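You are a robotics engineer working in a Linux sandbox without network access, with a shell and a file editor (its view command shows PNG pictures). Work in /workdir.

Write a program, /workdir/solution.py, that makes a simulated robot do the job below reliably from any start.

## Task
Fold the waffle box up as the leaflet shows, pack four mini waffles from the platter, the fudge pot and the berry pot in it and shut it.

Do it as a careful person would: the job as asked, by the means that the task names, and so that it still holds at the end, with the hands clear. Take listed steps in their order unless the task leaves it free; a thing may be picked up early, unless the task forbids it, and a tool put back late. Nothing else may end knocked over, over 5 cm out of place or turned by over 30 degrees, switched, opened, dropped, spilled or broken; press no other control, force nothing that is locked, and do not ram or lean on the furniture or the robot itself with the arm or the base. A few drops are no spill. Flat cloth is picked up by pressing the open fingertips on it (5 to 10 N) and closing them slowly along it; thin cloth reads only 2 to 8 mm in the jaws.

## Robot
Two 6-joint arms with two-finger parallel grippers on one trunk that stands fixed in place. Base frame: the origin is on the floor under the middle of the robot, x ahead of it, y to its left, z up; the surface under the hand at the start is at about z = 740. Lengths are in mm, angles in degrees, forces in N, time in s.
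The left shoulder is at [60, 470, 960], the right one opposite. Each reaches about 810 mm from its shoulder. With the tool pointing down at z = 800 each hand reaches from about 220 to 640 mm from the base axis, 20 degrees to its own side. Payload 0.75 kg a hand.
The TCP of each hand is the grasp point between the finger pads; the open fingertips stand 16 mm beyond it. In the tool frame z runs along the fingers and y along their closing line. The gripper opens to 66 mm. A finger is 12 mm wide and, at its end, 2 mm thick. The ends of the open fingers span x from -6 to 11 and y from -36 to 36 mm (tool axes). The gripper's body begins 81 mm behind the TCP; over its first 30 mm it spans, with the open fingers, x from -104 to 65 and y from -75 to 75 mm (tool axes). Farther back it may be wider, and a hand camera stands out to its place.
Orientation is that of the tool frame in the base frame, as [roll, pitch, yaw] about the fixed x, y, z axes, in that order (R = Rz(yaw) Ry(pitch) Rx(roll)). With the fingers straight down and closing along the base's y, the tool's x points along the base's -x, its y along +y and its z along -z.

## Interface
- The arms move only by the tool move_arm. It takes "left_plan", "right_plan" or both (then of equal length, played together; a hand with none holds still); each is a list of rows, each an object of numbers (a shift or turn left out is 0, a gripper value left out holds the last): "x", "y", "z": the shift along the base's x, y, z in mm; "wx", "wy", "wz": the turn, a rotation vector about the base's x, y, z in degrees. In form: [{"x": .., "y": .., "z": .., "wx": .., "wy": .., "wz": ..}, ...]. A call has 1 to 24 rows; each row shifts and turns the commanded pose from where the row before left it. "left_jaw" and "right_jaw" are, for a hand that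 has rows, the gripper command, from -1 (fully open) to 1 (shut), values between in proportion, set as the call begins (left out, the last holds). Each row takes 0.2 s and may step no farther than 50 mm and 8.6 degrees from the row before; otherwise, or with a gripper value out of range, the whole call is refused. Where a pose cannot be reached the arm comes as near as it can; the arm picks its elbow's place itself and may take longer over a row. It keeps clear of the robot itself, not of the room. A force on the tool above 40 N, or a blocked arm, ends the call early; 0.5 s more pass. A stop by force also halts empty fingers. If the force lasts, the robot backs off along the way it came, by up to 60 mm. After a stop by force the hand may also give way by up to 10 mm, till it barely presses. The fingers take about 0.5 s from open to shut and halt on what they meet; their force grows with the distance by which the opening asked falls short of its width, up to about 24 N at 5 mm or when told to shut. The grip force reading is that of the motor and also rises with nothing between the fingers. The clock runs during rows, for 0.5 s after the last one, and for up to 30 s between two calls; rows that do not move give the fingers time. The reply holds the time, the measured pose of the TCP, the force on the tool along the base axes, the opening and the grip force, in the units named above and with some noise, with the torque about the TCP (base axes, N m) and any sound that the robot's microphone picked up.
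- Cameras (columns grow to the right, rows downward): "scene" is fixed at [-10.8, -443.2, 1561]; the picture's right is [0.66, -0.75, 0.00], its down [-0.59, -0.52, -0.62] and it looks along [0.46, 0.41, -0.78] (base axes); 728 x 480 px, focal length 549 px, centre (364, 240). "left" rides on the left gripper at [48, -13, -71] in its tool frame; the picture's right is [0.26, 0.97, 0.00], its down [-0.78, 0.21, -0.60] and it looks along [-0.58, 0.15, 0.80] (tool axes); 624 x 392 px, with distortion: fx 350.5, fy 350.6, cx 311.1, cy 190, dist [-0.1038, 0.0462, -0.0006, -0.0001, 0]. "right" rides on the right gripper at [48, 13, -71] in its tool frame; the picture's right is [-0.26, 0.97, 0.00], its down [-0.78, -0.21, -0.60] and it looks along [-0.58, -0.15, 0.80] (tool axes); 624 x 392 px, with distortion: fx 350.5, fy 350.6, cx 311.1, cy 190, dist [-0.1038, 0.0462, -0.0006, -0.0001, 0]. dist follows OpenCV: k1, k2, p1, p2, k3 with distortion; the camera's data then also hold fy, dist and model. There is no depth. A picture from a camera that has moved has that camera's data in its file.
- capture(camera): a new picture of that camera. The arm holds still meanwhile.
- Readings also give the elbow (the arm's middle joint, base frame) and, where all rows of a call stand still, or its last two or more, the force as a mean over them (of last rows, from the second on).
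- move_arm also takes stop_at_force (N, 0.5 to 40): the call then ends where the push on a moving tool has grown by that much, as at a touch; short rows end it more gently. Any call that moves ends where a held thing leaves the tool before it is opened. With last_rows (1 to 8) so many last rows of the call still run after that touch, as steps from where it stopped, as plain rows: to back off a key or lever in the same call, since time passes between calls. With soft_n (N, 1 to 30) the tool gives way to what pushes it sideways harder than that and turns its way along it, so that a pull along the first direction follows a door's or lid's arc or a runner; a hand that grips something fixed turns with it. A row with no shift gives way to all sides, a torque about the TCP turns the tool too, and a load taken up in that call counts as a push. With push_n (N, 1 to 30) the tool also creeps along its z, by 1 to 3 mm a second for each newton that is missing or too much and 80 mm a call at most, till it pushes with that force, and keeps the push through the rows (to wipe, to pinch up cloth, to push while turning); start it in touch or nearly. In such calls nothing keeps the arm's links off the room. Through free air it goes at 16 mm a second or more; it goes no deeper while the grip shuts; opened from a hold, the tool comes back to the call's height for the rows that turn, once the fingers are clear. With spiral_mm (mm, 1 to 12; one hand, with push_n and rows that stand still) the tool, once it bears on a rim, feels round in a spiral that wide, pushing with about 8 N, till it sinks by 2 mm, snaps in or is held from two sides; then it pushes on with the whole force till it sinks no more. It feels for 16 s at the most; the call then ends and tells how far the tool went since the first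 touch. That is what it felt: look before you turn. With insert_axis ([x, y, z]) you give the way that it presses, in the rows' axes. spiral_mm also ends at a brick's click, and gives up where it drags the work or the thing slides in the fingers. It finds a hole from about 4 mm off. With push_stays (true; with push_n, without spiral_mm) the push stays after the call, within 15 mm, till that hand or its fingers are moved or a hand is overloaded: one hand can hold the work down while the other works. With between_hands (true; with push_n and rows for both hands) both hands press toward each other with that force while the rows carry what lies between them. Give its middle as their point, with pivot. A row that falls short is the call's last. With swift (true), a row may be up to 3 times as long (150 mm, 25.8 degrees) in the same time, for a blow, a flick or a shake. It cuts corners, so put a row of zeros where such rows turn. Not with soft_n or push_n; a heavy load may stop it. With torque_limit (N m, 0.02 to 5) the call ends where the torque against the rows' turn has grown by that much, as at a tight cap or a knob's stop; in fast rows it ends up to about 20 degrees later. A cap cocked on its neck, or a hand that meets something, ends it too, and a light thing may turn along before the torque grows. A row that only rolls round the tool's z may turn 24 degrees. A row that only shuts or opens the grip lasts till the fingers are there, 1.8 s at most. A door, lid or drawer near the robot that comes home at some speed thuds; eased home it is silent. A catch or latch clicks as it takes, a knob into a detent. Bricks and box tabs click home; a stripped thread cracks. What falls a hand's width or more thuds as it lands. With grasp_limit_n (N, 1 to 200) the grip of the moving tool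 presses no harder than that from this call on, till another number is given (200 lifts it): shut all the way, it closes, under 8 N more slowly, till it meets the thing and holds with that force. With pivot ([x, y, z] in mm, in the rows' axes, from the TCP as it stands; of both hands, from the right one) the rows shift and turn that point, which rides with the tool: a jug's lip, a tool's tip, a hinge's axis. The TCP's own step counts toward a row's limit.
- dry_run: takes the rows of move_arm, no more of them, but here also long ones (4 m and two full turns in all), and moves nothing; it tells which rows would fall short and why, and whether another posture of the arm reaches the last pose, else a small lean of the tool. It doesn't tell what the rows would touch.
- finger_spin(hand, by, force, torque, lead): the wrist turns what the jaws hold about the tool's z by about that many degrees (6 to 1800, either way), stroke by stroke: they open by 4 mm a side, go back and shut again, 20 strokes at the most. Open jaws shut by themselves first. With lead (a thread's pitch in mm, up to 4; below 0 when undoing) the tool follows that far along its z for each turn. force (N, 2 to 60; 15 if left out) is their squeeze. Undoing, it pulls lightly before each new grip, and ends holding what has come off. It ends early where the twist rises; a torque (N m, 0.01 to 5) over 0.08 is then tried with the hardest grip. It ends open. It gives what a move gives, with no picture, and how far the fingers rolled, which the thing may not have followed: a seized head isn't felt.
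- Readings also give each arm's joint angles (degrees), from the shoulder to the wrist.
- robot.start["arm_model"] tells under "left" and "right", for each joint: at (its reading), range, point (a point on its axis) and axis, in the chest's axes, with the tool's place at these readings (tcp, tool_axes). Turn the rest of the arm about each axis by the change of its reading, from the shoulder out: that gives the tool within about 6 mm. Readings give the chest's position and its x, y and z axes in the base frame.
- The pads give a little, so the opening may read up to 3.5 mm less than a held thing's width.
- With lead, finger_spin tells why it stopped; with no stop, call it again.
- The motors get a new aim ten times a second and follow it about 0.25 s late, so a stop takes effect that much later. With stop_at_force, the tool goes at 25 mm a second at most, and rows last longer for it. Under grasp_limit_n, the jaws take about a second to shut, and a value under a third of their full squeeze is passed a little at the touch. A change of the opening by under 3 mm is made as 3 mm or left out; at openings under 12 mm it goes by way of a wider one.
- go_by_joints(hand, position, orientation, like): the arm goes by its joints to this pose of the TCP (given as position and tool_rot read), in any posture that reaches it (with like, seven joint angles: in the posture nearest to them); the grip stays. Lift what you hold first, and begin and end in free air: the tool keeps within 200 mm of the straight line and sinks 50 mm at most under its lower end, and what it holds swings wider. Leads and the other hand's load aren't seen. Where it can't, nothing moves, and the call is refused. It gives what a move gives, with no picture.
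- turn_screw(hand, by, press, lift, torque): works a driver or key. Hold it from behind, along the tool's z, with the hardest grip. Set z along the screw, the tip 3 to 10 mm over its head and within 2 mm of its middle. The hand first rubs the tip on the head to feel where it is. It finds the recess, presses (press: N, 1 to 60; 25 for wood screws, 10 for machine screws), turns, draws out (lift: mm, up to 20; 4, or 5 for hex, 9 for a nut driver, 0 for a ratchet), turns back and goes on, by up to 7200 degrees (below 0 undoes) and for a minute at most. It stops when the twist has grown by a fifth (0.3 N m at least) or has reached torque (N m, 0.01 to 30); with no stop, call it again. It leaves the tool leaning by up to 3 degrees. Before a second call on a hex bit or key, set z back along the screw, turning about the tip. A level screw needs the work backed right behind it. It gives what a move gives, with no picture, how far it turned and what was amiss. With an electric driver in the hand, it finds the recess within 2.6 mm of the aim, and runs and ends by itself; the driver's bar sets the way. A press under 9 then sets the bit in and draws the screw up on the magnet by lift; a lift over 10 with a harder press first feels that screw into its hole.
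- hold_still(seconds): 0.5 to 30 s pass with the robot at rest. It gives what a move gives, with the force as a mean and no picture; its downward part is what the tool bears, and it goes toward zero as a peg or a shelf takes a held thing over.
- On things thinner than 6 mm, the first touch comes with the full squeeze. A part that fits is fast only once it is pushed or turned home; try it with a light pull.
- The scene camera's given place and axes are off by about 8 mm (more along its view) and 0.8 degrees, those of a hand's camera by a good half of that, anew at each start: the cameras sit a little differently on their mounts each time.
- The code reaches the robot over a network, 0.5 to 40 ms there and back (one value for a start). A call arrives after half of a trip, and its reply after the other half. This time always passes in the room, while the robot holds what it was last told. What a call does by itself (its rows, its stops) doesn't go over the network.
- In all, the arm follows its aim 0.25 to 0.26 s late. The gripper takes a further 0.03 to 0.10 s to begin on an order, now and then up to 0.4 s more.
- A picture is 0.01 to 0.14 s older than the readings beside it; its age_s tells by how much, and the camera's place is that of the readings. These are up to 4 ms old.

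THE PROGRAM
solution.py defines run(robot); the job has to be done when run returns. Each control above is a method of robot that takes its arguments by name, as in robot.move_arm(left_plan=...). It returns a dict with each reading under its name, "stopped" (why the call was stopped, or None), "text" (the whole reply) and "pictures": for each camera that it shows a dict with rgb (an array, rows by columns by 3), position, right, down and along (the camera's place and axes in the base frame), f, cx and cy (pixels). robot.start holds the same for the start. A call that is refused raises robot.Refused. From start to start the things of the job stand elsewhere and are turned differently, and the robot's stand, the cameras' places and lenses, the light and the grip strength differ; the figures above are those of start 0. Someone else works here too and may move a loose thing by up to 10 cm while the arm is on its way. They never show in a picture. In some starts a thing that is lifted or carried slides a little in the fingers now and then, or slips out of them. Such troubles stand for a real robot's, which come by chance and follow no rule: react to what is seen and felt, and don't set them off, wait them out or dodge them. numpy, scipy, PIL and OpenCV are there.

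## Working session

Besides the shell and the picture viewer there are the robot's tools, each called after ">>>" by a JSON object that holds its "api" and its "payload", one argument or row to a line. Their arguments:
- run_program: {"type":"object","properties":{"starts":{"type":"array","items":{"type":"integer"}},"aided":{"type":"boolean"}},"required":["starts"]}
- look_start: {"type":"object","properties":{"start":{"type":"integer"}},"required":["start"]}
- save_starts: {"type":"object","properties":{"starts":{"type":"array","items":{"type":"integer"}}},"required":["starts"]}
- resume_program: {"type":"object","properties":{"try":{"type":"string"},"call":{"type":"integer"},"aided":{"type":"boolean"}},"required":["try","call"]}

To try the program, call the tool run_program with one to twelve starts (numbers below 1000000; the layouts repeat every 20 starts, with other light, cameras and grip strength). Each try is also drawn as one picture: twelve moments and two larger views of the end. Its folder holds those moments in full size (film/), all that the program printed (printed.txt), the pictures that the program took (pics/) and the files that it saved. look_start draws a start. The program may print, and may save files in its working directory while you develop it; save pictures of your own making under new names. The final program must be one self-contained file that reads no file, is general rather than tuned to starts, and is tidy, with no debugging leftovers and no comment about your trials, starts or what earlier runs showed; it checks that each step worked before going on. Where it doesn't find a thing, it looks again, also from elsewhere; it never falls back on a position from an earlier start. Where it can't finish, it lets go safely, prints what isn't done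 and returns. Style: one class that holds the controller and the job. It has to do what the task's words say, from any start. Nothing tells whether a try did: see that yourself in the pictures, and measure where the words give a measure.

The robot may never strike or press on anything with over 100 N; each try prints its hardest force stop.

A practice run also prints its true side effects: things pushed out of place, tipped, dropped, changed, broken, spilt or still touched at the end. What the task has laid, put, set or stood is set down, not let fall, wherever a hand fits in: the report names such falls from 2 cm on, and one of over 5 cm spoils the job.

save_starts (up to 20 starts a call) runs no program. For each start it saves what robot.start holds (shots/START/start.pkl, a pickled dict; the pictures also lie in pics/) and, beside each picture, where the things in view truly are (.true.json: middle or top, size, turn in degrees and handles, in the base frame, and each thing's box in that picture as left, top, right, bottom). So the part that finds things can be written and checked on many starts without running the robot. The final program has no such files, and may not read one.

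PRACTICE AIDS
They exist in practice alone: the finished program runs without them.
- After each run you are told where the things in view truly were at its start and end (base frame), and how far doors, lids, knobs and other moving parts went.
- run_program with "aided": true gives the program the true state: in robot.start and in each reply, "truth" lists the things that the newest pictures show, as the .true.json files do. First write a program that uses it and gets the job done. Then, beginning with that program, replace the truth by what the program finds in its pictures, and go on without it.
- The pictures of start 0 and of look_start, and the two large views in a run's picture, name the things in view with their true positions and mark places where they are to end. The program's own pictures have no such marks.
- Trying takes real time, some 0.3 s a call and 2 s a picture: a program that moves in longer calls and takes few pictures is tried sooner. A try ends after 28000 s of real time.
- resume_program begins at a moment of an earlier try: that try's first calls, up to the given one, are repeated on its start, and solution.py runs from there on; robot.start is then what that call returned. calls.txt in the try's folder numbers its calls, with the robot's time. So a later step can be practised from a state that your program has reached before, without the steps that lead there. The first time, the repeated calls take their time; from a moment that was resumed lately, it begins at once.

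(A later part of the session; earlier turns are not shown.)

```bash
cd /workdir && cat src/g_pack.py
```

```text
    # --------------------------------------------------------------------------- packing

    def in_box_frame(self, points):
        return (points[..., :2] - self.box[:2]) @ turn(self.box[2] * Z)[:2, :2]

    def from_walls(self, points):
        """How far points lie outside the tray's walls; inside them it is below zero."""
        return np.abs(self.in_box_frame(points)).max(-1) - SIDE_HINGE

    def goods_inside(self, camera):
        return [thing for kind in GOODS for thing in find_things(
            kind, [kind.inside], IN_BOX, camera, lambda grid: self.from_walls(grid) < -10)]

    def goods_outside(self, camera):
        def wanted(grid):
            return (self.from_walls(grid) > 20) & (grid[..., 1] < self.box[1] + 60)

        hide_floor(camera)
        return [thing for kind in GOODS for thing in find_things(
            kind, [kind.outside] + kind.fallen * self.may_have_fallen, ON_PLATTER, camera, wanted)]

    def look_in_box(self, expected):
        """The goods in the box; if they are not as many as expected, from other places too."""
        sights = []
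        for x, y, z, azimuth, tilt in BOX_VIEWS:
            pose = vec(x, y, z), leaning(azimuth, tilt), TIP
            sights.append(self.goods_inside(self.approach(RIGHT, pose, OPEN, self.lid_scans())))
            if len(sights[-1]) == expected:
                return sights[-1]
        return sorted(sights, key=len)[1]

    def seek(self, kind):
        """Look from one place after another till a thing of this kind shows outside the box."""
        for x, y, z, azimuth, tilt in np.roll(SURVEYS, min(0, 1 - self.failures), 0):
            self.swing(RIGHT, (vec(x, y, z), leaning(azimuth, tilt), TIP), BASE, OPEN)
            things = self.goods_outside(self.view(RIGHT))
            if any(thing.kind is kind for thing in things):
                return things
        raise RuntimeError(f"no {kind.name} is to be seen")

    def free_place(self, kind, things):
        """The place nearest to a slot where a thing, and the fingers on it, fit between others."""
        places = table_grid((-54, 55), (-34, 39), 2)[..., :2].reshape(-1, 2)
        room = np.full(len(places), 3.0)
        for thing in things:
            skew = wrap(thing.frame[2] - self.box[2], 90) if thing.kind is WAFFLE else 0
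            half = thing.kind.width / 2 * (cos(skew) + abs(sin(skew)))
            between = np.abs(places - self.in_box_frame(thing.frame)) - half
            for extent in (kind.width / 2, vec(10, kind.width / 2 + 9)):
                room = np.minimum(room, (between - extent).max(1))
        cost = np.min([np.linalg.norm(places - slot, axis=1) + index
                       for index, slot in enumerate(kind.slots)], 0) - 3 * room
        best = np.where(room > -1, cost, np.inf).argmin()
        if room[best] <= -1:
            raise RuntimeError(f"the box has no room left for a {kind.name}")
        return vec(*places[best], 0)

    def finger_room(self, thing, azimuth, things):
        """How much room the walls and the other things leave the open fingers around a thing."""
        frame = vec(*thing.frame[:2], azimuth)
        if not self.reaches(RIGHT, *[holding_pose(thing, z) for z in (0, 80)], frame=frame):
            return -np.inf
        fingers = frame + vec((0, -38, 0), (0, 38, 0)) @ turn(-azimuth * Z)
        at_wall_top = frame + [(x, y, 0) for x in (-30, 12) for y in (-53, 53)] @ turn(-azimuth * Z)
        rooms = [apart(finger, other.frame) - 0.55 * other.kind.width
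                 for finger in fingers for other in things if other is not thing]
        return min(*rooms, *np.sign(self.from_walls(frame)) * self.from_walls(at_wall_top), 14)

    def best_grasp(self, choice, things):
        """The thing, and the azimuth to take it from, that leave the fingers the most room."""
        def merit(grasp):
            thing, azimuth = grasp
            return (self.finger_room(thing, azimuth, things)
                    - 0.03 * abs(azimuth - 10) - 0.004 * thing.frame[0])

        def azimuths(thing):
            if len(thing.look.yaws) == 1:
                return range(-50, 101, 15)
            return wrap(thing.frame[2], 90) + vec(-90, 0, 90)

        return max(((thing, azimuth) for thing in choice for azimuth in azimuths(thing)), key=merit)

    def holds(self, kind):
        return kind.width - 18 < self.gap(RIGHT) < kind.width + 6

    def check_load(self):
        if self.load and not self.holds(self.load.kind):
            raise RuntimeError(f"the {self.load.kind.name} is not in the jaws")

    def feel_down(self, pose, frame):
        """Lower the right hand step by step to a pose; returns how far above it a touch ends it."""
        place, axes, tip = placed(pose, frame)
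        distance, trim, forces = self.aim(RIGHT, tip)[0][2] - place[2], np.zeros(3), []
        for above in steps(distance, 0, int(distance / 2) + 1):
            self.check_load()
            self.follow({RIGHT: [(place + trim + above * Z, axes, tip)] * 3})
            forces.append(self.reply["right_contact_force"][2])
            if len(forces) > 2 and forces[-1] > max(np.median(forces[:-1]), 1) + 2:
                return above
            miss = (self.lag(RIGHT) - trim) * (X + Y)
            trim += 0.5 * miss * (np.linalg.norm(miss) > 0.8)
        return 0

    def sight(self, thing, camera, within):
        """The frame to grasp a thing in, from a close view; it must not have moved much."""
        frame, seen = thing.frame, fit_thing([thing.look], thing.frame, thing.height, camera)
        if not seen or apart(seen.frame, frame) > within:
            raise RuntimeError(f"the {thing.kind.name} is no longer where it was")
        skew = wrap(seen.frame[2] - frame[2], 90) if len(thing.look.yaws) > 1 else 0
        return vec(*seen.frame[:2], frame[2] + skew)

    def pick_up(self, thing, azimuth):
        """Keep a thing in sight while the jaws come down around it, and lift it."""
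        kind, thing.frame = thing.kind, vec(*thing.frame[:2], azimuth)
        self.swing(RIGHT, holding_pose(thing, 130, 35), thing.frame, OPEN)
        self.move(RIGHT, holding_pose(thing, 67, 35), frame=thing.frame)
        camera = self.view(RIGHT)
        if not stands_on_platter(thing, camera):
            thing.height = ON_TABLE
        thing.frame = self.sight(thing, camera, 15)
        self.move(RIGHT, holding_pose(thing, 55), holding_pose(thing, 42), frame=thing.frame)
        if kind is WAFFLE:  # from here a pot's white lid hides its sauce
            self.sight(thing, self.view(RIGHT), 6)
        over_platter = max(thing.height, ON_PLATTER - 4)
        if self.feel_down(holding_pose(thing, over_platter - 1), thing.frame) > 3:
            raise RuntimeError(f"a finger meets something beside the {kind.name}")
        if thing.look.tilt == 0:
            self.sight(thing, self.view(RIGHT), 8)
        self.move(RIGHT, gap=SHUT, grip=4, rows=7)
        self.load = thing
        self.check_load()
        self.move(RIGHT, holding_pose(thing, CARRIED), frame=thing.frame, speed=15)
        self.check_load()

    def lower_load(self, frame, height):
        """Lower the load from above a place till it stands; returns how far above `height`."""
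        self.check_load()
        self.move(RIGHT, holding_pose(self.load, height + 38), frame=frame, speed=15)
        return self.feel_down(holding_pose(self.load, height - 4), frame) - 4

    def leave_load(self, frame, gap):
        thing, self.load = self.load, None
        self.move(RIGHT, gap=gap, rows=4)
        self.move(RIGHT, holding_pose(thing, 90), frame=frame, speed=15)

    def put_in_box(self, place):
        """Carry the load to a place in the box and set it down there."""
        thing, before = self.load, self.box
        frame = before + turn(before[2] * Z) @ place
        self.move(RIGHT, holding_pose(thing, CARRIED), frame=frame, speed=20)
        self.look(scans=self.lid_scans())
        if not self.is_at(before, 6, 3):
            raise RuntimeError("the box has moved")
        if self.lower_load(frame, IN_BOX) > 13:
            raise RuntimeError(f"the {thing.kind.name} meets something in the box")
        self.leave_load(frame, thing.kind.width + 7)

    def help_pot_up(self, pot, azimuth, things):
        """Lay a fallen pot where a waffle stood; if it lies there already, turn it lid up."""
        spot = max(self.emptied, key=lambda old: min([self.from_walls(old.frame) - 80] + [
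            apart(old.frame, other.frame) for other in things if other is not pot]))
        frame = vec(*spot.frame[:2], -45)
        lid = pot.frame[2] if pot.look.tilt < 180 else None
        if apart(pot.frame, frame) < 40 and (lid is None or abs(wrap(lid - frame[2])) < 20):
            pot.lean = -30
            self.pick_up(pot, frame[2] if lid is None else lid)
            pot.lean = 45
            self.move(RIGHT, holding_pose(pot, CARRIED), frame=frame, spin=4)
        else:
            self.pick_up(pot, azimuth)
            frame[2] += 0 if lid is None else azimuth - lid
            self.swing(RIGHT, holding_pose(pot, CARRIED), frame)
        self.lower_load(frame, spot.height)
        self.leave_load(frame, OPEN)

    def take(self, kind):
        """Find a thing of a kind and pick it up, the right way up."""
        for _ in range(6):
            things = self.seek(kind)
            choice = [thing for thing in things if thing.kind is kind]
            if kind is POT:  # one that stands first, and the fudge before the berries
                choice = [min(choice, key=lambda pot: (pot.look.tilt, pot.redness))]
            thing, azimuth = self.best_grasp(choice, things)
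            if thing.look.tilt == 0:
                self.pick_up(thing, azimuth)
                self.emptied += [thing] * (kind is WAFFLE)
                return
            self.help_pot_up(thing, azimuth, things)
        raise RuntimeError("the pot cannot be stood up")

    def set_right(self):
        """Take up what has slipped into the box, if the fingers fit, and set it in its place."""
        def astray(thing):
            return min(apart(self.in_box_frame(thing.frame), slot) for slot in thing.kind.slots)

        thing, azimuth = self.best_grasp([max(self.packed, key=astray)], self.packed)
        if self.finger_room(thing, azimuth, self.packed) > 0:
            others = [other for other in self.packed if other is not thing]
            place = self.free_place(thing.kind, others)
            self.pick_up(thing, azimuth)
            self.put_in_box(place)
            self.packed = self.look_in_box(len(self.packed))

    def pack(self, count):
        """Put one more thing in the box, unless `count` are in it."""
        if self.packed is None:
            self.leave_tray_at(FOR_PACKING)
            self.packed = self.look_in_box(count - 1)
            if self.may_have_fallen and len(self.packed) == count and self.failures < 4:
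                self.set_right()
        if len(self.packed) < count:
            kind = next(kind for kind in GOODS
                        if sum(thing.kind is kind for thing in self.packed) < len(kind.slots))
            place = self.free_place(kind, self.packed)
            self.take(kind)
            self.put_in_box(place)
            self.packed = self.look_in_box(count)
        if len(self.packed) < count:
            raise RuntimeError(f"only {len(self.packed)} things are in the box")

    # -------------------------------------------------------------------------- shutting

    def tip_lid_over(self):
        """Raise the back wall against a finger at the front; then the left hand's jaws, astride
        the wall's top, bend the lid forward till its wings are inside the sides."""
        self.approach(RIGHT, profile_pose(vec(0, -150, 130), 125), OPEN, self.lid_scans())
        self.move(RIGHT, profile_pose(vec(0, -122, 25), 140), gap=SHUT, grip=FULL_GRIP)
        self.move(RIGHT, profile_pose(vec(0, -100.5, 25), 140), speed=5)
        self.settle(RIGHT)
        self.swing(LEFT, profile_pose(vec(0, 380, 230), 50, -33), gap=OPEN)
        if self.folds["lid"] < 25:
            self.move(LEFT, profile_pose(vec(0, 350, 105), 15, -33),
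                      profile_pose(on_back(min(self.lid_rise() - 5, 45), 200), 15, -33))
            way = (47, 175, 20), (55, 160, 22), (75, 130, 28), (90, 105, 28)
            self.move(LEFT, *[profile_pose(on_back(rise, distance), slope, -33)
                              for rise, distance, slope in way], speed=15)
            self.move(LEFT, profile_pose(vec(0, 114, 38), 28, 33), speed=6)
        else:
            self.move(LEFT, profile_pose(vec(0, 260, 45), 20, 33),
                      profile_pose(vec(0, 150, 24), 20, 33))
            self.move(LEFT, *[profile_pose(on_back(rise, 32), 20, 33) for rise in (50, 65, 80)],
                      speed=5)
        self.move(LEFT, profile_pose(vec(0, 98.2, 35), 28, 33), speed=5)
        self.move(LEFT, profile_pose(vec(0, 98.2, 35), 50, 33), spin=2.7)
        self.settle(LEFT)
        self.move(RIGHT, profile_pose(vec(0, -140, 30), 140), profile_pose(vec(0, -170, 130), 125))
        self.move(RIGHT, gap=OPEN, rows=3)
        self.folds.update({"back wall": 89, "lid": 64})
        self.look(RIGHT, scans={"lid": (20, 85), "flap": (30, 100)})
        if self.folds["lid"] < 54:
            raise RuntimeError("the wings do not go inside the sides")

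    def tuck_flap_in(self):
        """Bend the flap under with one finger while the other lowers the lid onto the tray."""
        def pose(ajar, fold):
            return profile_pose(on_flap(ajar, fold), 135 - ajar, -23)

        ajar = max(24, 89 - self.folds["lid"])
        self.move(RIGHT, backed(pose(ajar + 0.5, 55), 25), gap=46)
        self.settle(RIGHT)
        self.move(RIGHT, pose(ajar + 0.5, 55), speed=5)
        self.move(RIGHT, pose(ajar, 72), pose(22, 90), speed=4, push=3 * Y)
        for fold in (118, 126, 134):
            self.move(RIGHT, pose(19, fold), pose(16, fold), speed=4, push=4 * Y)
            self.settle(RIGHT, 1.5, 2)
            self.move(RIGHT, pose(13, fold), pose(11, fold), speed=2)
            if self.lag(RIGHT)[2] > -3.5:
                break
        else:
            raise RuntimeError("the flap does not go in behind the front wall")
        self.move(RIGHT, *[profile_pose(vec(0, y, z), slope, 23) for y, z, slope
                           in ((-38, 77, 115), (-44, 73, 100), (-47, 69, 90))], spin=4, push=0 * Z)

    def press_lid(self):
        self.move(RIGHT, profile_pose(vec(0, -47, 69), 90, 23), gap=46)
        self.move(RIGHT, profile_pose(vec(0, -47, 54), 90, 23), speed=3)
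        self.move(RIGHT, push=-5 * Z, rows=3)
        self.wait(30)
        short = -self.lag(RIGHT)[2]
        self.lift_off(RIGHT, 60)
        if short > 4:
            raise RuntimeError("something keeps the lid from going down")

    def lid_shows(self):
        """Whether the left hand's camera, behind the box, sees card above the front wall."""
        camera, band = self.view(LEFT), table_grid((-60, 61), (-88, -80), 2, 66)
        band = vec(*self.box[:2], 0) + band @ turn(-self.box[2] * Z)
        return card_and_table(sample(camera.tone, project(camera, band)))[1].sum() > 20

    def shut(self):
        behind = profile_pose(vec(0, 190, 130), 50, 33)
        if self.folds["back wall"] + self.folds["lid"] < 162:
            self.leave_tray_at(FOR_PACKING)
            self.tip_lid_over()
            self.tuck_flap_in()
            self.folds.update({"back wall": 88, "lid": 92, "flap": 88})
            self.press_lid()
            self.move(LEFT, profile_pose(vec(0, 115, 45), 50, 33), speed=4)
            self.move(LEFT, behind)
        else:
            self.approach(RIGHT, profile_pose(vec(0, -47, 130), 90, 23), 46)
            self.press_lid()
            self.swing(LEFT, behind, gap=OPEN)
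        self.move(RIGHT, profile_pose(vec(0, -190, 130), 115), gap=OPEN)
        self.wait(5)
        if self.lid_shows():
            self.folds["lid"] = 60
            raise RuntimeError("the lid does not stay down")
```

```bash
cd /workdir && cat src/c_goods.py
```

```text
# ------------------------------------------------------------------------------ the goods

ON_TABLE, IN_BOX, ON_PLATTER = 0.0, 3.0, 8.0      # the heights that a thing can stand at
CARRIED = 80.0                                    # clears the walls even if the thing has slid
USUAL_LEAN = 15.0                                 # of the hand that holds a thing


def solid(corners, *levels):
    """The corners of a prism or a cone, from the height and the radius of each of its ends."""
    angles = (np.arange(corners) + 0.5) * 360 / corners
    return np.array([(r * cos(a), r * sin(a), z) for z, r in levels for a in angles])


# These tests take a picture's hues: its tones less the table's, with the flat card's warmth
# also taken off the redness, which leaves them free of the table's shade of green.
def looks_baked(red, blue, bright):
    return np.minimum(0.13 * bright - blue - 0.38, (bright + 1.2) / 4) / 0.08


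def looks_like_sauce(red, blue, bright):
    return np.minimum(red - blue - 0.19 * bright + 0.15, blue + 0.15) / 0.05


def looks_white(red, blue, bright):
    return np.min([red + blue + 0.27, blue + 0.06, blue - red - 0.09, bright + 0.6], 0) / 0.05


def looks_coloured(red, blue, bright):
    return -looks_white(red, blue, bright)


# A thing's look is a list of parts, from its foot up. `spot` tells which part gives it away,
# how far from its axis toward the camera, at what height and over what width.
WAFFLE_LOOK = SimpleNamespace(
    parts=[(solid(4, (0.5, 36), (19.5, 36)), looks_baked)],
    spot=(0, 0, 10, 14), yaws=(0, 30, 60), tilt=0)
POT_ON_WHITE = SimpleNamespace(
    parts=[(solid(16, (0, 17.7), (28.5, 21.3)), looks_like_sauce),
           (solid(16, (28.5, 23.2), (32, 23.2)), looks_white)],
    spot=(0, 17, 8, 4), yaws=(0,), tilt=0)
POT_ON_CARD = SimpleNamespace(
    parts=[(solid(16, (28.5, 27), (32, 27)), looks_coloured), POT_ON_WHITE.parts[1]],
    spot=(1, 0, 32, 12), yaws=(0,), tilt=0)


def fallen_pot(tilt, yaws):
    """The look of a pot that has gone over by `tilt`, its lid toward its frame's x."""
    parts = [((corners - 16 * Z) @ turn(tilt * Y).T, test) for corners, test in POT_ON_WHITE.parts]
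    lowest = min(corners[:, 2].min() for corners, _ in parts)
    return SimpleNamespace(parts=[(corners - lowest * Z, test) for corners, test in parts],
                           spot=POT_ON_WHITE.spot, yaws=yaws, tilt=tilt)


FALLEN_POTS = [fallen_pot(180, (0,)),
               *(fallen_pot(79, yaw + vec(-30, 0, 30)) for yaw in range(0, 360, 90))]

# `hold` is the height of the fingertips on a thing; then come its looks and its slots in the box.
WAFFLE = SimpleNamespace(name="waffle", width=52, hold=7,
                         outside=WAFFLE_LOOK, inside=WAFFLE_LOOK, fallen=[],
                         slots=[(x, y) for y in (36, -32) for x in (52, -52)])
POT = SimpleNamespace(name="pot", width=46, hold=12,
                      outside=POT_ON_WHITE, inside=POT_ON_CARD, fallen=FALLEN_POTS,
                      slots=[(0, 36), (0, -32)])
GOODS = (WAFFLE, POT)


def apart(first, second):
    return np.hypot(first[0] - second[0], first[1] - second[1])


def likeness(look, camera):
    """For each part of a look, how much each pixel is like it: -1 to 1, and 0 if hidden."""
    hues = np.moveaxis(camera.hues, -1, 0)
    images = [np.nan_to_num(test(*hues).clip(-1, 1)) for _, test in look.parts]
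    images[-1] = cv2.morphologyEx(images[-1], cv2.MORPH_CLOSE, np.ones((5, 5)))
    return images


def silhouette(look, frame, height, camera):
    """For each pixel, which part of a thing that stands here covers it, counted from 1."""
    drawn = np.zeros(camera.tone.shape[:2], np.uint8)
    foot, axes = vec(*frame[:2], TABLE + height), turn(frame[2] * Z)
    from_below = (camera.eye - foot) @ axes @ turn(look.tilt * Y) @ Z < 0
    for index, (corners, _) in sorted(enumerate(look.parts, 1), reverse=bool(from_below)):
        outline = cv2.convexHull(np.int32(16 * project(camera, foot + corners @ axes.T)))
        cv2.fillConvexPoly(drawn, outline, index, cv2.LINE_8, 4)
    return drawn


def fit_look(look, place, height, camera, images):
    """The thing of this look, near `place`, that best explains a picture; or None."""
    def evidence(frame):
        drawn = silhouette(look, frame, height, camera)
        values = [image[drawn == index] for index, image in enumerate(images, 1)]
        return np.array([(v.clip(0, 1).sum(), -v.clip(-1, 0).sum()) for v in values]).T

    def score(frame):
        confirmed, denied = evidence(frame)
        return confirmed[look.spot[0]] - denied.sum()

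    sweep = 42 if look.tilt else 0  # `place` is only a rough guess for a thing that has fallen
    shifts = range(-sweep, sweep + 1, 14)
    frame = max((vec(place[0] + x, place[1] + y, yaw)
                 for x in shifts for y in shifts for yaw in look.yaws), key=score)
    best, moves = score(frame), [X, -X, Y, -Y] + [2 * Z, -2 * Z] * (len(look.yaws) > 1)
    for step in (4, 2, 1, 0.5):
        last = None
        while best != last and apart(frame, place) < 40 + sweep:
            last = best
            for move in moves:
                if (trial := score(frame + step * move)) > best:
                    best, frame = trial, frame + step * move
    pixel = np.linalg.norm(vec(*frame[:2], TABLE + height) - camera.eye) / camera.focal[0]
    confirmed, denied = evidence(frame) * pixel ** 2
    if (apart(frame, place) > 35 + sweep or confirmed.sum() < 1000
            or (confirmed < 40 + 1.8 * denied).any()):
        return None
    redness = np.nanmedian(camera.hues[silhouette(look, frame, height, camera) == 1, 0])
    return SimpleNamespace(look=look, frame=frame, height=height, redness=redness, score=best)


def fit_thing(looks, place, height, camera, others=()):
    """The thing near `place` that best explains what `others` leave of a picture, or None."""
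    images = likeness(looks[0], camera)
    for other in others:
        taken = silhouette(other.look, other.frame, other.height, camera) > 0
        images = [np.where(taken, -0.2, image) for image in images]
    fits = [fit_look(look, place, height, camera, images) for look in looks]
    return max(filter(None, fits), key=lambda fit: fit.score, default=None)


def is_credible(thing, camera):
    """White in the shade can pass for a pot, and a fallen pot is misread if partly hidden."""
    drawn, bright = silhouette(thing.look, thing.frame, thing.height, camera), camera.hues[..., 2]
    if thing.look is POT_ON_WHITE:
        return np.nanmedian(bright[drawn == 2]) > np.nanmedian(bright[drawn == 1]) + 0.15
    if thing.look.tilt:
        hidden = np.pad(np.isnan(bright[1:-1, 1:-1]), 1, constant_values=True)
        return thing.redness > -0.1 and not hidden[cv2.dilate(drawn, np.ones((5, 5))) > 0].any()
    return True


def find_things(kind, looks, height, camera, wanted):
    """The things of a kind that have one of these looks, at the places that `wanted` allows."""
    things, (part, ahead, above, width) = [], looks[0].spot
    grid = table_grid((230, 700), (-505, 320), 3, height + above)
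    spots = grid + ahead * unit((camera.eye - grid) * (X + Y))
    heat = np.nan_to_num(sample(likeness(looks[0], camera)[part], project(camera, spots)))
    heat = np.where(wanted(grid), cv2.GaussianBlur(heat, (0, 0), width / 3), -1)
    while heat.max() > 0.1:
        peak = grid[np.unravel_index(heat.argmax(), heat.shape)]
        heat[np.linalg.norm(grid - peak, axis=-1) < 30] = -1
        if thing := fit_thing(looks, peak, height, camera, things):
            things.append(thing)
    for _ in range(len(things)):
        first = things.pop(0)
        if thing := fit_thing([first.look], first.frame, height, camera, things):
            thing.kind, thing.lean = kind, USUAL_LEAN
            things.append(thing)
    return [thing for thing in things if is_credible(thing, camera)]


def hide_floor(camera):
    """Blank out what lies beyond the table's green: the floor has the colours of a pot."""
    green = cv2.erode(np.uint8(card_and_table(camera.tone)[2]), np.ones((5, 5)))
    if green.any():
        table = cv2.fillConvexPoly(green, cv2.convexHull(cv2.findNonZero(green)), 1)
        camera.hues[table == 0] = np.nan


def stands_on_platter(thing, camera):
    """Whether more white than table shows at the side of a thing's foot that faces the camera."""
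    around = solid(36, (thing.height, thing.kind.width / 2 + 6))
    middle = vec(*thing.frame[:2], TABLE)
    facing = around[around[:, :2] @ (camera.eye - middle)[:2] > 0]
    pixels = project(camera, middle + facing[None])
    white = looks_white(*sample(camera.hues, pixels)[0].T) > 0
    return white.sum() >= (card_and_table(sample(camera.tone, pixels)[0])[2] & ~white).sum()
```

```bash
cd /workdir && cat src/f_fold.py
```

```text
    # -------------------------------------------------------------------- moving the box

    def drag_blank(self, goal, slack=1):
        """Slide the open blank over the table under the fingertips of both hands."""
        grips = {LEFT: (vec(-30, 190, 0), -45, 10), RIGHT: (vec(-30, -110, 0), 50, 25)}

        def poses(frame, height):
            return {hand: [placed((place + height * Z, leaning(azimuth - frame[2], tilt),
                                   vec(7, 0, 16)), frame)]
                    for hand, (place, azimuth, tilt) in grips.items()}

        for _ in range(4):
            if self.is_at(goal, 10 * slack, 3 * slack):
                return
            for hand, (place, azimuth, tilt) in grips.items():
                axes = leaning(azimuth - self.box[2], tilt)
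                self.swing(hand, (place + 80 * Z, axes, TIP), gap=SHUT)
            self.look()
            start, end = self.box, self.box + 1.1 * (goal - self.box)
            self.follow(poses(start, 12))
            self.follow(poses(start, 4), speed=4)
            self.follow(poses(start, 4), pushes=dict.fromkeys(HANDS, -10 * Z), rows=3)
            ahead = {hand: poses(end, 4)[hand][0][0] - poses(start, 4)[hand][0][0]
                     for hand in HANDS}
            pulls = {hand: 4.5 * unit(ahead[hand]) - 10 * Z for hand in HANDS}
            self.follow(poses(start, 4), pushes=pulls, rows=2)
            way = [poses(frame, 4) for frame in steps(start, end, 4)]
            self.follow({hand: [step[hand][0] for step in way] for hand in HANDS}, speed=10)
            self.follow(poses(end, 4), pushes=dict.fromkeys(HANDS, 0 * Z), rows=2)
            self.follow(poses(end, 80), gaps=dict.fromkeys(HANDS, OPEN))
            self.state[BOX] = goal
            self.park(RIGHT)
            self.look(LEFT)
        raise RuntimeError("the blank does not come to its place")

    def carry(self, hand, pose, start, goal):
        """Slide the box over the table by a wall that the hand holds."""
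        self.follow({hand: [placed(pose, frame) for frame in steps(start, goal, 5)]},
                    speed=12, spin=3, pushes={hand: 0 * Z})
        self.state[BOX] += goal - start

    def clamp(self, hand, thickness=2):
        """Shut the jaws on card and make sure that it is between them."""
        self.move(hand, gap=SHUT, grip=FULL_GRIP, rows=5)
        self.check_hold(hand, thickness)

    def check_hold(self, hand, thickness=2):
        if not 0.5 * thickness < self.gap(hand) < thickness + 3:
            raise RuntimeError(f"the {hand} hand does not hold the card")

    def hold_floor(self):
        """Press the box's floor onto the table with the left hand's open fingers."""
        def pose(height):
            return vec(0, 58, height), leaning(-90, 37, 180), vec(-6, 0, 16)

        if self.floor_held:
            return
        if self.folds["front wall"] < 10:
            self.drag_blank(FOR_FRONT, 2)
        self.approach(LEFT, pose(68), OPEN)
        self.move(LEFT, pose(11))
        self.move(LEFT, pose(3), speed=4)
        self.move(LEFT, push=-20 * Z, rows=4)
        self.floor_held = True

    def lift_off(self, hand, height=70):
        self.move(hand, push=0 * Z, rows=2)
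        self.shift(hand, height * Z)

    def fetch_tray(self):
        """Pull the tray by its near side to where the right hand reaches it."""
        def pose(height):
            return wall_pose(-SIDE_HINGE * X, -X, 90, height)

        self.approach(LEFT, pose(100), 24, self.lid_scans())
        self.move(LEFT, pose(70))
        self.settle(LEFT)
        self.move(LEFT, pose(32))
        self.clamp(LEFT)
        self.carry(LEFT, pose(32.5), self.box, FOR_FLAP)
        self.move(LEFT, gap=24, rows=3)
        self.move(LEFT, pose(150))
        self.park(LEFT)

    def hold_tray(self):
        """Take the finished front wall in the right hand."""
        if not self.reaches(RIGHT, tray_pose(25), tray_pose(95)):
            self.fetch_tray()
        self.approach(RIGHT, tray_pose(95), 40, self.lid_scans())
        self.tray_frame = self.box
        self.move(RIGHT, tray_pose(25))
        self.settle(RIGHT)
        self.clamp(RIGHT, 8.4)

    def bring_tray(self, goal, slack=1):
        """Slide the tray to a place by its front wall and press it onto the table there."""
        if self.tray_frame is None:
            self.hold_tray()
        for _ in range(2):
            if not self.is_at(goal, 8 * slack, 4 * slack):
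                self.move(RIGHT, push=0 * Z, rows=2)
                start, self.tray_frame = self.tray_frame, self.tray_frame + goal - self.box
                self.carry(RIGHT, tray_pose(25.5), start, self.tray_frame)
                self.look(LEFT, scans=self.lid_scans())
        self.move(RIGHT, tray_pose(25), frame=self.tray_frame, push=-11 * Z, rows=4)

    def lid_scans(self):
        return {"back wall": (0, 92)} if self.folds["back wall"] > 0 else {}

    def leave_tray_at(self, goal):
        if self.tray_frame is not None or not self.is_at(goal, 25, 10):
            self.bring_tray(goal)
            self.move(RIGHT, push=0 * Z, rows=2)
            self.move(RIGHT, gap=32, rows=3)
            self.move(RIGHT, tray_pose(100), frame=self.tray_frame)
            self.tray_frame = None

    # --------------------------------------------------------------------------- folding

    def crease(self, hand, panel, hinge, out, length, angle, squeezes):
        """Pinch a flat panel, which is too thin to be taken hold of, till it stands at `angle`."""
        for squeeze in squeezes:
            if self.folds[panel] < angle:
                self.pinch_up(hand, panel, hinge, out, length, squeeze)
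        if self.folds[panel] < angle - 4:
            raise RuntimeError(f"the {panel} does not lift off the table")

    def pinch_up(self, hand, panel, hinge, out, length, squeeze):
        """Press one fingertip down inside a hinge and lift the panel's edge with the other.

        The edge hangs on the outer pad by friction; beyond 10 N, the squeeze on it comes from
        pulling the hand inward."""
        grip, pull = min(10, squeeze), 2 * max(0, squeeze - 10)
        level, tilt = -2.6, 37
        inside = 8.5 if self.folds[panel] < 14 or length > WALL else 6
        landing = min(inside, 60 - length)

        def pose(height, angle, gap, inside=inside):
            return pinch_pose(hinge, out, inside, height, angle, gap)

        self.move(hand, pose(9, level, OPEN, landing), gap=OPEN)
        self.settle(hand)
        self.move(hand, pose(4.5, level, OPEN, landing), pose(3, level, OPEN), speed=3)
        self.move(hand, push=-18 * Z, rows=4)
        span = inside + length * cos(self.folds[panel])
        self.move(hand, pose(3, level, span), gap=span - 10, grip=grip, rows=7)
        span = self.gap(hand)
        self.move(hand, pose(3, level, span), push=-22 * Z - pull * out, rows=3)
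        self.move(hand, *[pose(3, angle, span) for angle in steps(level, 20, 5)], spin=2.5)
        self.move(hand, *[pose(3, angle, span) for angle in steps(20, tilt, 4)], spin=2.5,
                  push=-14 * Z - 0.6 * pull * out)
        self.wait(8)
        span = min(OPEN, self.gap(hand) + 5)
        self.move(hand, pose(3, tilt - 4, span), pose(3, tilt - 8, span), pose(4, tilt - 8, span),
                  gap=span, grip=FULL_GRIP, push=0 * Z, spin=4)
        self.move(hand, *[pose(7, angle, OPEN) for angle in np.linspace(tilt - 8, 0, 4)],
                  pose(45, 0, OPEN), gap=OPEN, spin=5)
        self.folds[panel] += 10
        self.look(hand, scans={panel: (0, 60)})

    def take_side(self, hinge, out, angle, bite):
        """Close the upright jaws on the last `bite` mm of a leaning side, which sets it upright.

        The edge sticks to the outer pad, so the hand has to rise with it. Returns how far
        from the hinge the fingertips end."""
        def pose(span, gap):
            slope, radius = atan(bite, span), WALL - np.hypot(bite, span)
            return pinch_pose(hinge, out, 2 * sin(slope) - radius * cos(slope),
                              3 + radius * sin(slope), 0, gap)

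        span = bite * cos(angle) / sin(angle)
        wide = min(OPEN, span + 30)
        astride = pose(span, wide if span > 20 else span + 3)
        self.move(LEFT, backed(astride, 45), gap=wide)
        self.move(LEFT, backed(astride, 5))
        self.settle(LEFT)
        self.move(LEFT, astride, speed=3)
        self.move(LEFT, pose(span, span + 3), gap=max(13, span + 5), rows=3)
        self.move(LEFT, gap=SHUT, grip=18, rows=4)
        self.move(LEFT, *[pose(span, span + 3) for span in steps(span, 0, 6)], rows=3)
        self.move(LEFT, wall_pose(hinge, out, 90, WALL - bite + 1), rows=3)
        self.clamp(LEFT)
        return WALL - bite + 1

    def bend_side(self, sx, hinge):
        """Bend a side so far in that it springs back to upright.

        A low side needs a deep bite, and then the gripper's body limits the bend."""
        panel, out = f"{SIDES[sx]} side", sx * X
        angle = self.folds[panel]
        bite, limit = (min(WALL * sin(angle), 27), 135) if angle < 65 else (19, 145)
        radius = self.take_side(hinge, out, angle, bite)

        def pose(fold):
            return wall_pose(hinge, out, fold, radius)

        self.carry(LEFT, pose(90), self.box, FOR_FRONT if sx > 0 else FOR_SIDES)
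        self.move(LEFT, *map(pose, steps(90, limit, 7)), push=-5 * Z, spin=4)
        self.check_hold(LEFT)
        self.wait(30 if limit > 140 else 12)
        self.move(LEFT, *map(pose, steps(limit, 88, 7)), push=0 * Z, spin=5)
        self.move(LEFT, gap=30, rows=3)
        self.move(LEFT, backed(pose(88), 65), gap=44)
        self.folds[panel] = 0.595 * limit
        if limit > 140:
            self.folds.update({f"{SIDES[sx]} {end} ear": -7 for end in ENDS.values()})
        self.look(LEFT, scans={panel: (20, 100)})

    def fold_side(self, sx):
        panel, hinge = f"{SIDES[sx]} side", vec(sx * SIDE_HINGE, 70, 0)
        if self.folds[panel] < 45:
            self.drag_blank(FOR_SIDES, 1 if sx < 0 else 3)
        self.approach(LEFT, pinch_pose(hinge, sx * X, 6, 75, 0, OPEN), OPEN, {panel: (0, 95)})
        self.crease(LEFT, panel, hinge, sx * X, WALL, 27, [15] * 6)
        for _ in range(3):
            if 23 <= self.folds[panel] < 84:
                self.bend_side(sx, hinge)
        if self.folds[panel] < 80:
            raise RuntimeError(f"the {panel} does not stand")

    def fold_ear(self, sx, sy):
        """Take an ear from above and turn it so far in that it springs back to square."""
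        panel, hand = f"{SIDES[sx]} {ENDS[sy]} ear", LEFT if sy > 0 else RIGHT

        def pose(angle, height=33):
            return ear_pose(sx, sy, angle, height)

        def measure(expected):
            camera = self.approach(hand, pose(max(-6, expected), 100), 44)
            seen = ear_angle(sx, sy, camera, self.state) if expected > 0 else None
            self.folds[panel] = max(-6, expected if seen is None else seen)
            return self.folds[panel]

        if hand == RIGHT:
            self.hold_floor()
        else:
            self.bring_tray(FOR_FRONT, 3)
        start = measure(self.folds[panel])
        self.move(hand, pose(start, 70), pose(start))
        self.settle(hand)
        self.folds[panel] = (start + 45) % 120
        self.clamp(hand)
        self.move(hand, *map(pose, steps(start, 147, 12)))
        self.check_hold(hand)
        self.folds[panel] = 87
        self.wait(30)
        self.move(hand, *map(pose, steps(147, 88, 4)), spin=7)
        self.move(hand, gap=22, rows=3)
        self.move(hand, pose(88, 100))
        if measure(87) < 78:
            raise RuntimeError(f"the {panel} springs back too far")

    def raise_front(self):
        """Crease the top of the front wall, then lift the wall by the card beyond that crease.

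        The first squeeze is light: a hard one breaks the inner wall's crease instead."""
        hinge = -147.6 * Y

        def lifting(wall, top, tilt):
            return profile_pose(on_front_flap(wall, top, 32), 90 + tilt, -33)

        self.hold_floor()
        self.approach(RIGHT, pinch_pose(hinge, -Y, 6, 75, 0, OPEN), OPEN, {"wall top": (0, 60)})
        self.crease(RIGHT, "wall top", hinge, -Y, WALL_TOP + INNER_WALL, 20,
                    (5, 7, 9, 11, 13, 15, 15, 15))
        self.move(RIGHT, *[profile_pose(vec(0, y, z), 90 + tilt, -33)
                           for y, z, tilt in ((-200, 60, 15), (-213, 45, 35), (-210, 14, 45))])
        self.move(RIGHT, profile_pose(vec(0, -185, 9), 135, -33), speed=8)
        for wall, top, tilt in ((0, 42, 45), (20, 44, 45), (45, 44, 45), (70, 44, 42),
                                (89, 44, 35), (90, 65, 30), (90, 85, 22), (90, 100, 15)):
            self.move(RIGHT, lifting(wall, top, tilt), speed=6,
                      push=(1.5 if wall < 80 else 3.5) * heading(90 - wall - top))
        self.wait(15)
        easing = (85, 85), (75, 70), (60, 60), (45, 55)
        self.move(RIGHT, *[lifting(wall, top, 30) for wall, top in easing], push=0 * Z, speed=8)
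        self.move(RIGHT, *[profile_pose(vec(0, y, 116), 115, 33) for y in (-75, -145)])
        self.folds.update({"front wall": 52, "wall top": 56, "inner wall": 5})
        self.look(RIGHT, scans=FRONT_SCANS)
        if self.folds["front wall"] < 35:
            raise RuntimeError("the front wall does not stay up")

    def roll_inner_wall(self):
        """Roll the inner wall over the ears, squeeze it home and click its tabs into the floor."""
        def inner(place, tilt, gap):
            return profile_pose(place, 90 + tilt, gap / 2)

        def outer(y, z, gap, slope=90):
            return profile_pose(vec(0, y, z), slope, -gap / 2)

        self.hold_floor()
        self.swing(RIGHT, inner(vec(0, -145, 116), 25, OPEN), gap=OPEN)
        self.move(RIGHT, inner(vec(0, -140, 82), 25, OPEN))
        for wall, top in ((60, 55), (88, 65), (90, 92)):
            self.move(RIGHT, inner(on_front_flap(wall, top, 45), 25, OPEN), speed=6,
                      push=(1.5 if wall < 80 else 3) * heading(90 - wall - top))
        gap = 51
        self.move(RIGHT, inner(vec(0, -51, 52), 10, gap), gap=gap, rows=4, spin=4)
        for dip in (12, 24, 36, 46, 55, 63, 69):
            place = (vec(0, -89.9, 52.4) + (40 + dip / 30) * heading(-dip)
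                     + HALF_CARD * heading(90 - dip))
            self.move(RIGHT, inner(place, max(0, 10 - dip / 3), place[1] + 98.5), gap=gap,
                      push=-5 * Z, rows=3, spin=4)
            self.settle(RIGHT, 2, 1)
            gap = place[1] + 98.5
        self.move(RIGHT, outer(-98.5, 10, gap), gap=gap, rows=3)
        self.move(RIGHT, outer(-98.2, 10, 10), gap=SHUT, grip=FULL_GRIP, push=0 * Z, rows=3)
        for _ in range(4):
            self.move(RIGHT, outer(-98.2, 10, 10, 96), outer(-98.2, 10, 10), rows=8)
            if self.gap(RIGHT) < 9.5:
                break
        for grip in (12, 8, 5, 3, 2):
            self.move(RIGHT, gap=SHUT, grip=grip, rows=8)
        self.move(RIGHT, outer(-98.2, 8, 10), push=-8 * Z, rows=5)
        self.move(RIGHT, gap=33, rows=10)
        self.move(RIGHT, outer(-108, 20, 33), outer(-108, 80, 33), push=0 * Z, grip=FULL_GRIP)

        def on_top(height):
            return vec(0, -92, height), leaning(90, 0), vec(3.5, 0, 16)

        self.move(RIGHT, on_top(75), on_top(62), gap=OPEN)
        self.settle(RIGHT)
        self.move(RIGHT, on_top(57), speed=3)
        self.move(RIGHT, on_top(55), push=-15 * Z, rows=5)
        self.lift_off(RIGHT, 45)
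        if "click" not in self.sounds:
            raise RuntimeError("the tabs did not click")
        self.folds.update({"front wall": 90, "wall top": 86, "inner wall": 94})
        for which in SIDES.values():
            self.folds.update({f"{which} side": 90, f"{which} front ear": 90})
        self.lift_off(LEFT, 90)
        self.floor_held = False

    def raise_back_wall(self):
        """Tip the tray so that the flap comes off the table, and raise wall and lid by it."""
        self.swing(LEFT, profile_pose(vec(0, 380, 200), 60), gap=OPEN)
        self.bring_tray(FOR_BACK)
        self.swing(LEFT, backed(flap_pose(11.5, 0, 14, 20), 80), gap=OPEN)
        self.move(RIGHT, push=0 * Z, rows=2)
        self.move(RIGHT, tray_pose(25, 15), frame=self.tray_frame, spin=2.5)
        self.move(LEFT, flap_pose(11.5, 0, 14, 20))
        self.settle(LEFT)
        self.clamp(LEFT)
        way = (20, 10), (28, 5), (36, 0)
        self.follow({LEFT: [placed(flap_pose(rise, 0, tilt), self.box) for rise, tilt in way],
                     RIGHT: [placed(tray_pose(25, tilt), self.tray_frame) for _, tilt in way]},
                    spin=3)
        self.move(RIGHT, push=-10 * Z, rows=4)
        self.move(LEFT, *[flap_pose(rise, 0) for rise in steps(36, 97, 8)], spin=5)
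        self.check_hold(LEFT)
        self.wait(30)
        self.move(LEFT, *[flap_pose(rise, 0) for rise in steps(97, 40, 6)], spin=5)
        self.move(LEFT, gap=OPEN, rows=3)
        self.move(LEFT, backed(flap_pose(38, 0), 80))
        self.folds["back wall"] = 35
        self.look(LEFT, scans={"back wall": (0, 70), "lid": (-15, 15)})
        if self.lid_rise() < 22:
            raise RuntimeError("the back wall does not stay up")

    def lid_rise(self):
        """The slope of the line from the back hinge to the wings' middle."""
        wall = self.folds["back wall"]
        end = WALL * heading(wall) + 147 * heading(wall + self.folds["lid"])
        return atan(end[2], end[1])

    def fold_wing(self, sx):
        """Take a wing in the air and roll it so far in that it springs back to square."""
        panel = f"{SIDES[sx]} wing"
        self.bring_tray(FOR_FLAP if sx > 0 else FOR_BACK)
        self.approach(LEFT, backed(wing_pose(sx, self.lid_rise(), 0), 85), OPEN,
                      {"back wall": (10, 70), panel: (-20, 100)})
        rise, start = self.lid_rise(), self.folds[panel]
        held = min(rise, 33) if sx > 0 else rise
        self.move(LEFT, backed(wing_pose(sx, rise, start), 70), wing_pose(sx, rise, start))
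        self.settle(LEFT)
        self.clamp(LEFT)
        for low, high in ((start, 90), (90, 130), (130, 156)):
            self.move(LEFT, *[wing_pose(sx, held, fold) for fold in steps(low, high, 6)])
        self.check_hold(LEFT)
        self.wait(30)
        self.move(LEFT, *[wing_pose(sx, held, fold) for fold in steps(156, 92, 6)])
        self.move(LEFT, wing_pose(sx, rise, 92), gap=25, rows=3)
        self.move(LEFT, backed(wing_pose(sx, rise, 92), 80))
        self.folds[panel] = 89
        self.swing(LEFT, profile_pose(vec(45 * sx, 260, 260), 80, lean=-25), gap=OPEN)
        self.look(LEFT, scans={"back wall": (10, 70), panel: (0, 100), "flap": (-30, 30)})
        if self.folds[panel] < 83:
            raise RuntimeError(f"the {panel} springs back too far")

    def fold_flap(self):
        self.bring_tray(FOR_FLAP)
        rise, start = self.lid_rise(), self.folds["flap"]
        self.swing(LEFT, backed(flap_pose(rise, start), 70), gap=OPEN)
        self.move(LEFT, flap_pose(rise, start))
        self.settle(LEFT)
        self.clamp(LEFT)
        self.move(LEFT, *[flap_pose(45, fold) for fold in np.linspace(0, 105, 11)], spin=5)
        self.check_hold(LEFT)
        self.wait(15)
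        self.move(LEFT, *[flap_pose(45, fold) for fold in steps(105, 62, 5)])
        self.move(LEFT, flap_pose(42, 62), gap=25, rows=3)
        self.move(LEFT, backed(flap_pose(42, 62), 80))
        self.folds["flap"] = 61
        self.look(LEFT, scans={"back wall": (10, 70), "flap": (0, 90)})
        self.park(LEFT)
        if self.folds["flap"] < 45:
            raise RuntimeError("the flap springs back too far")
```

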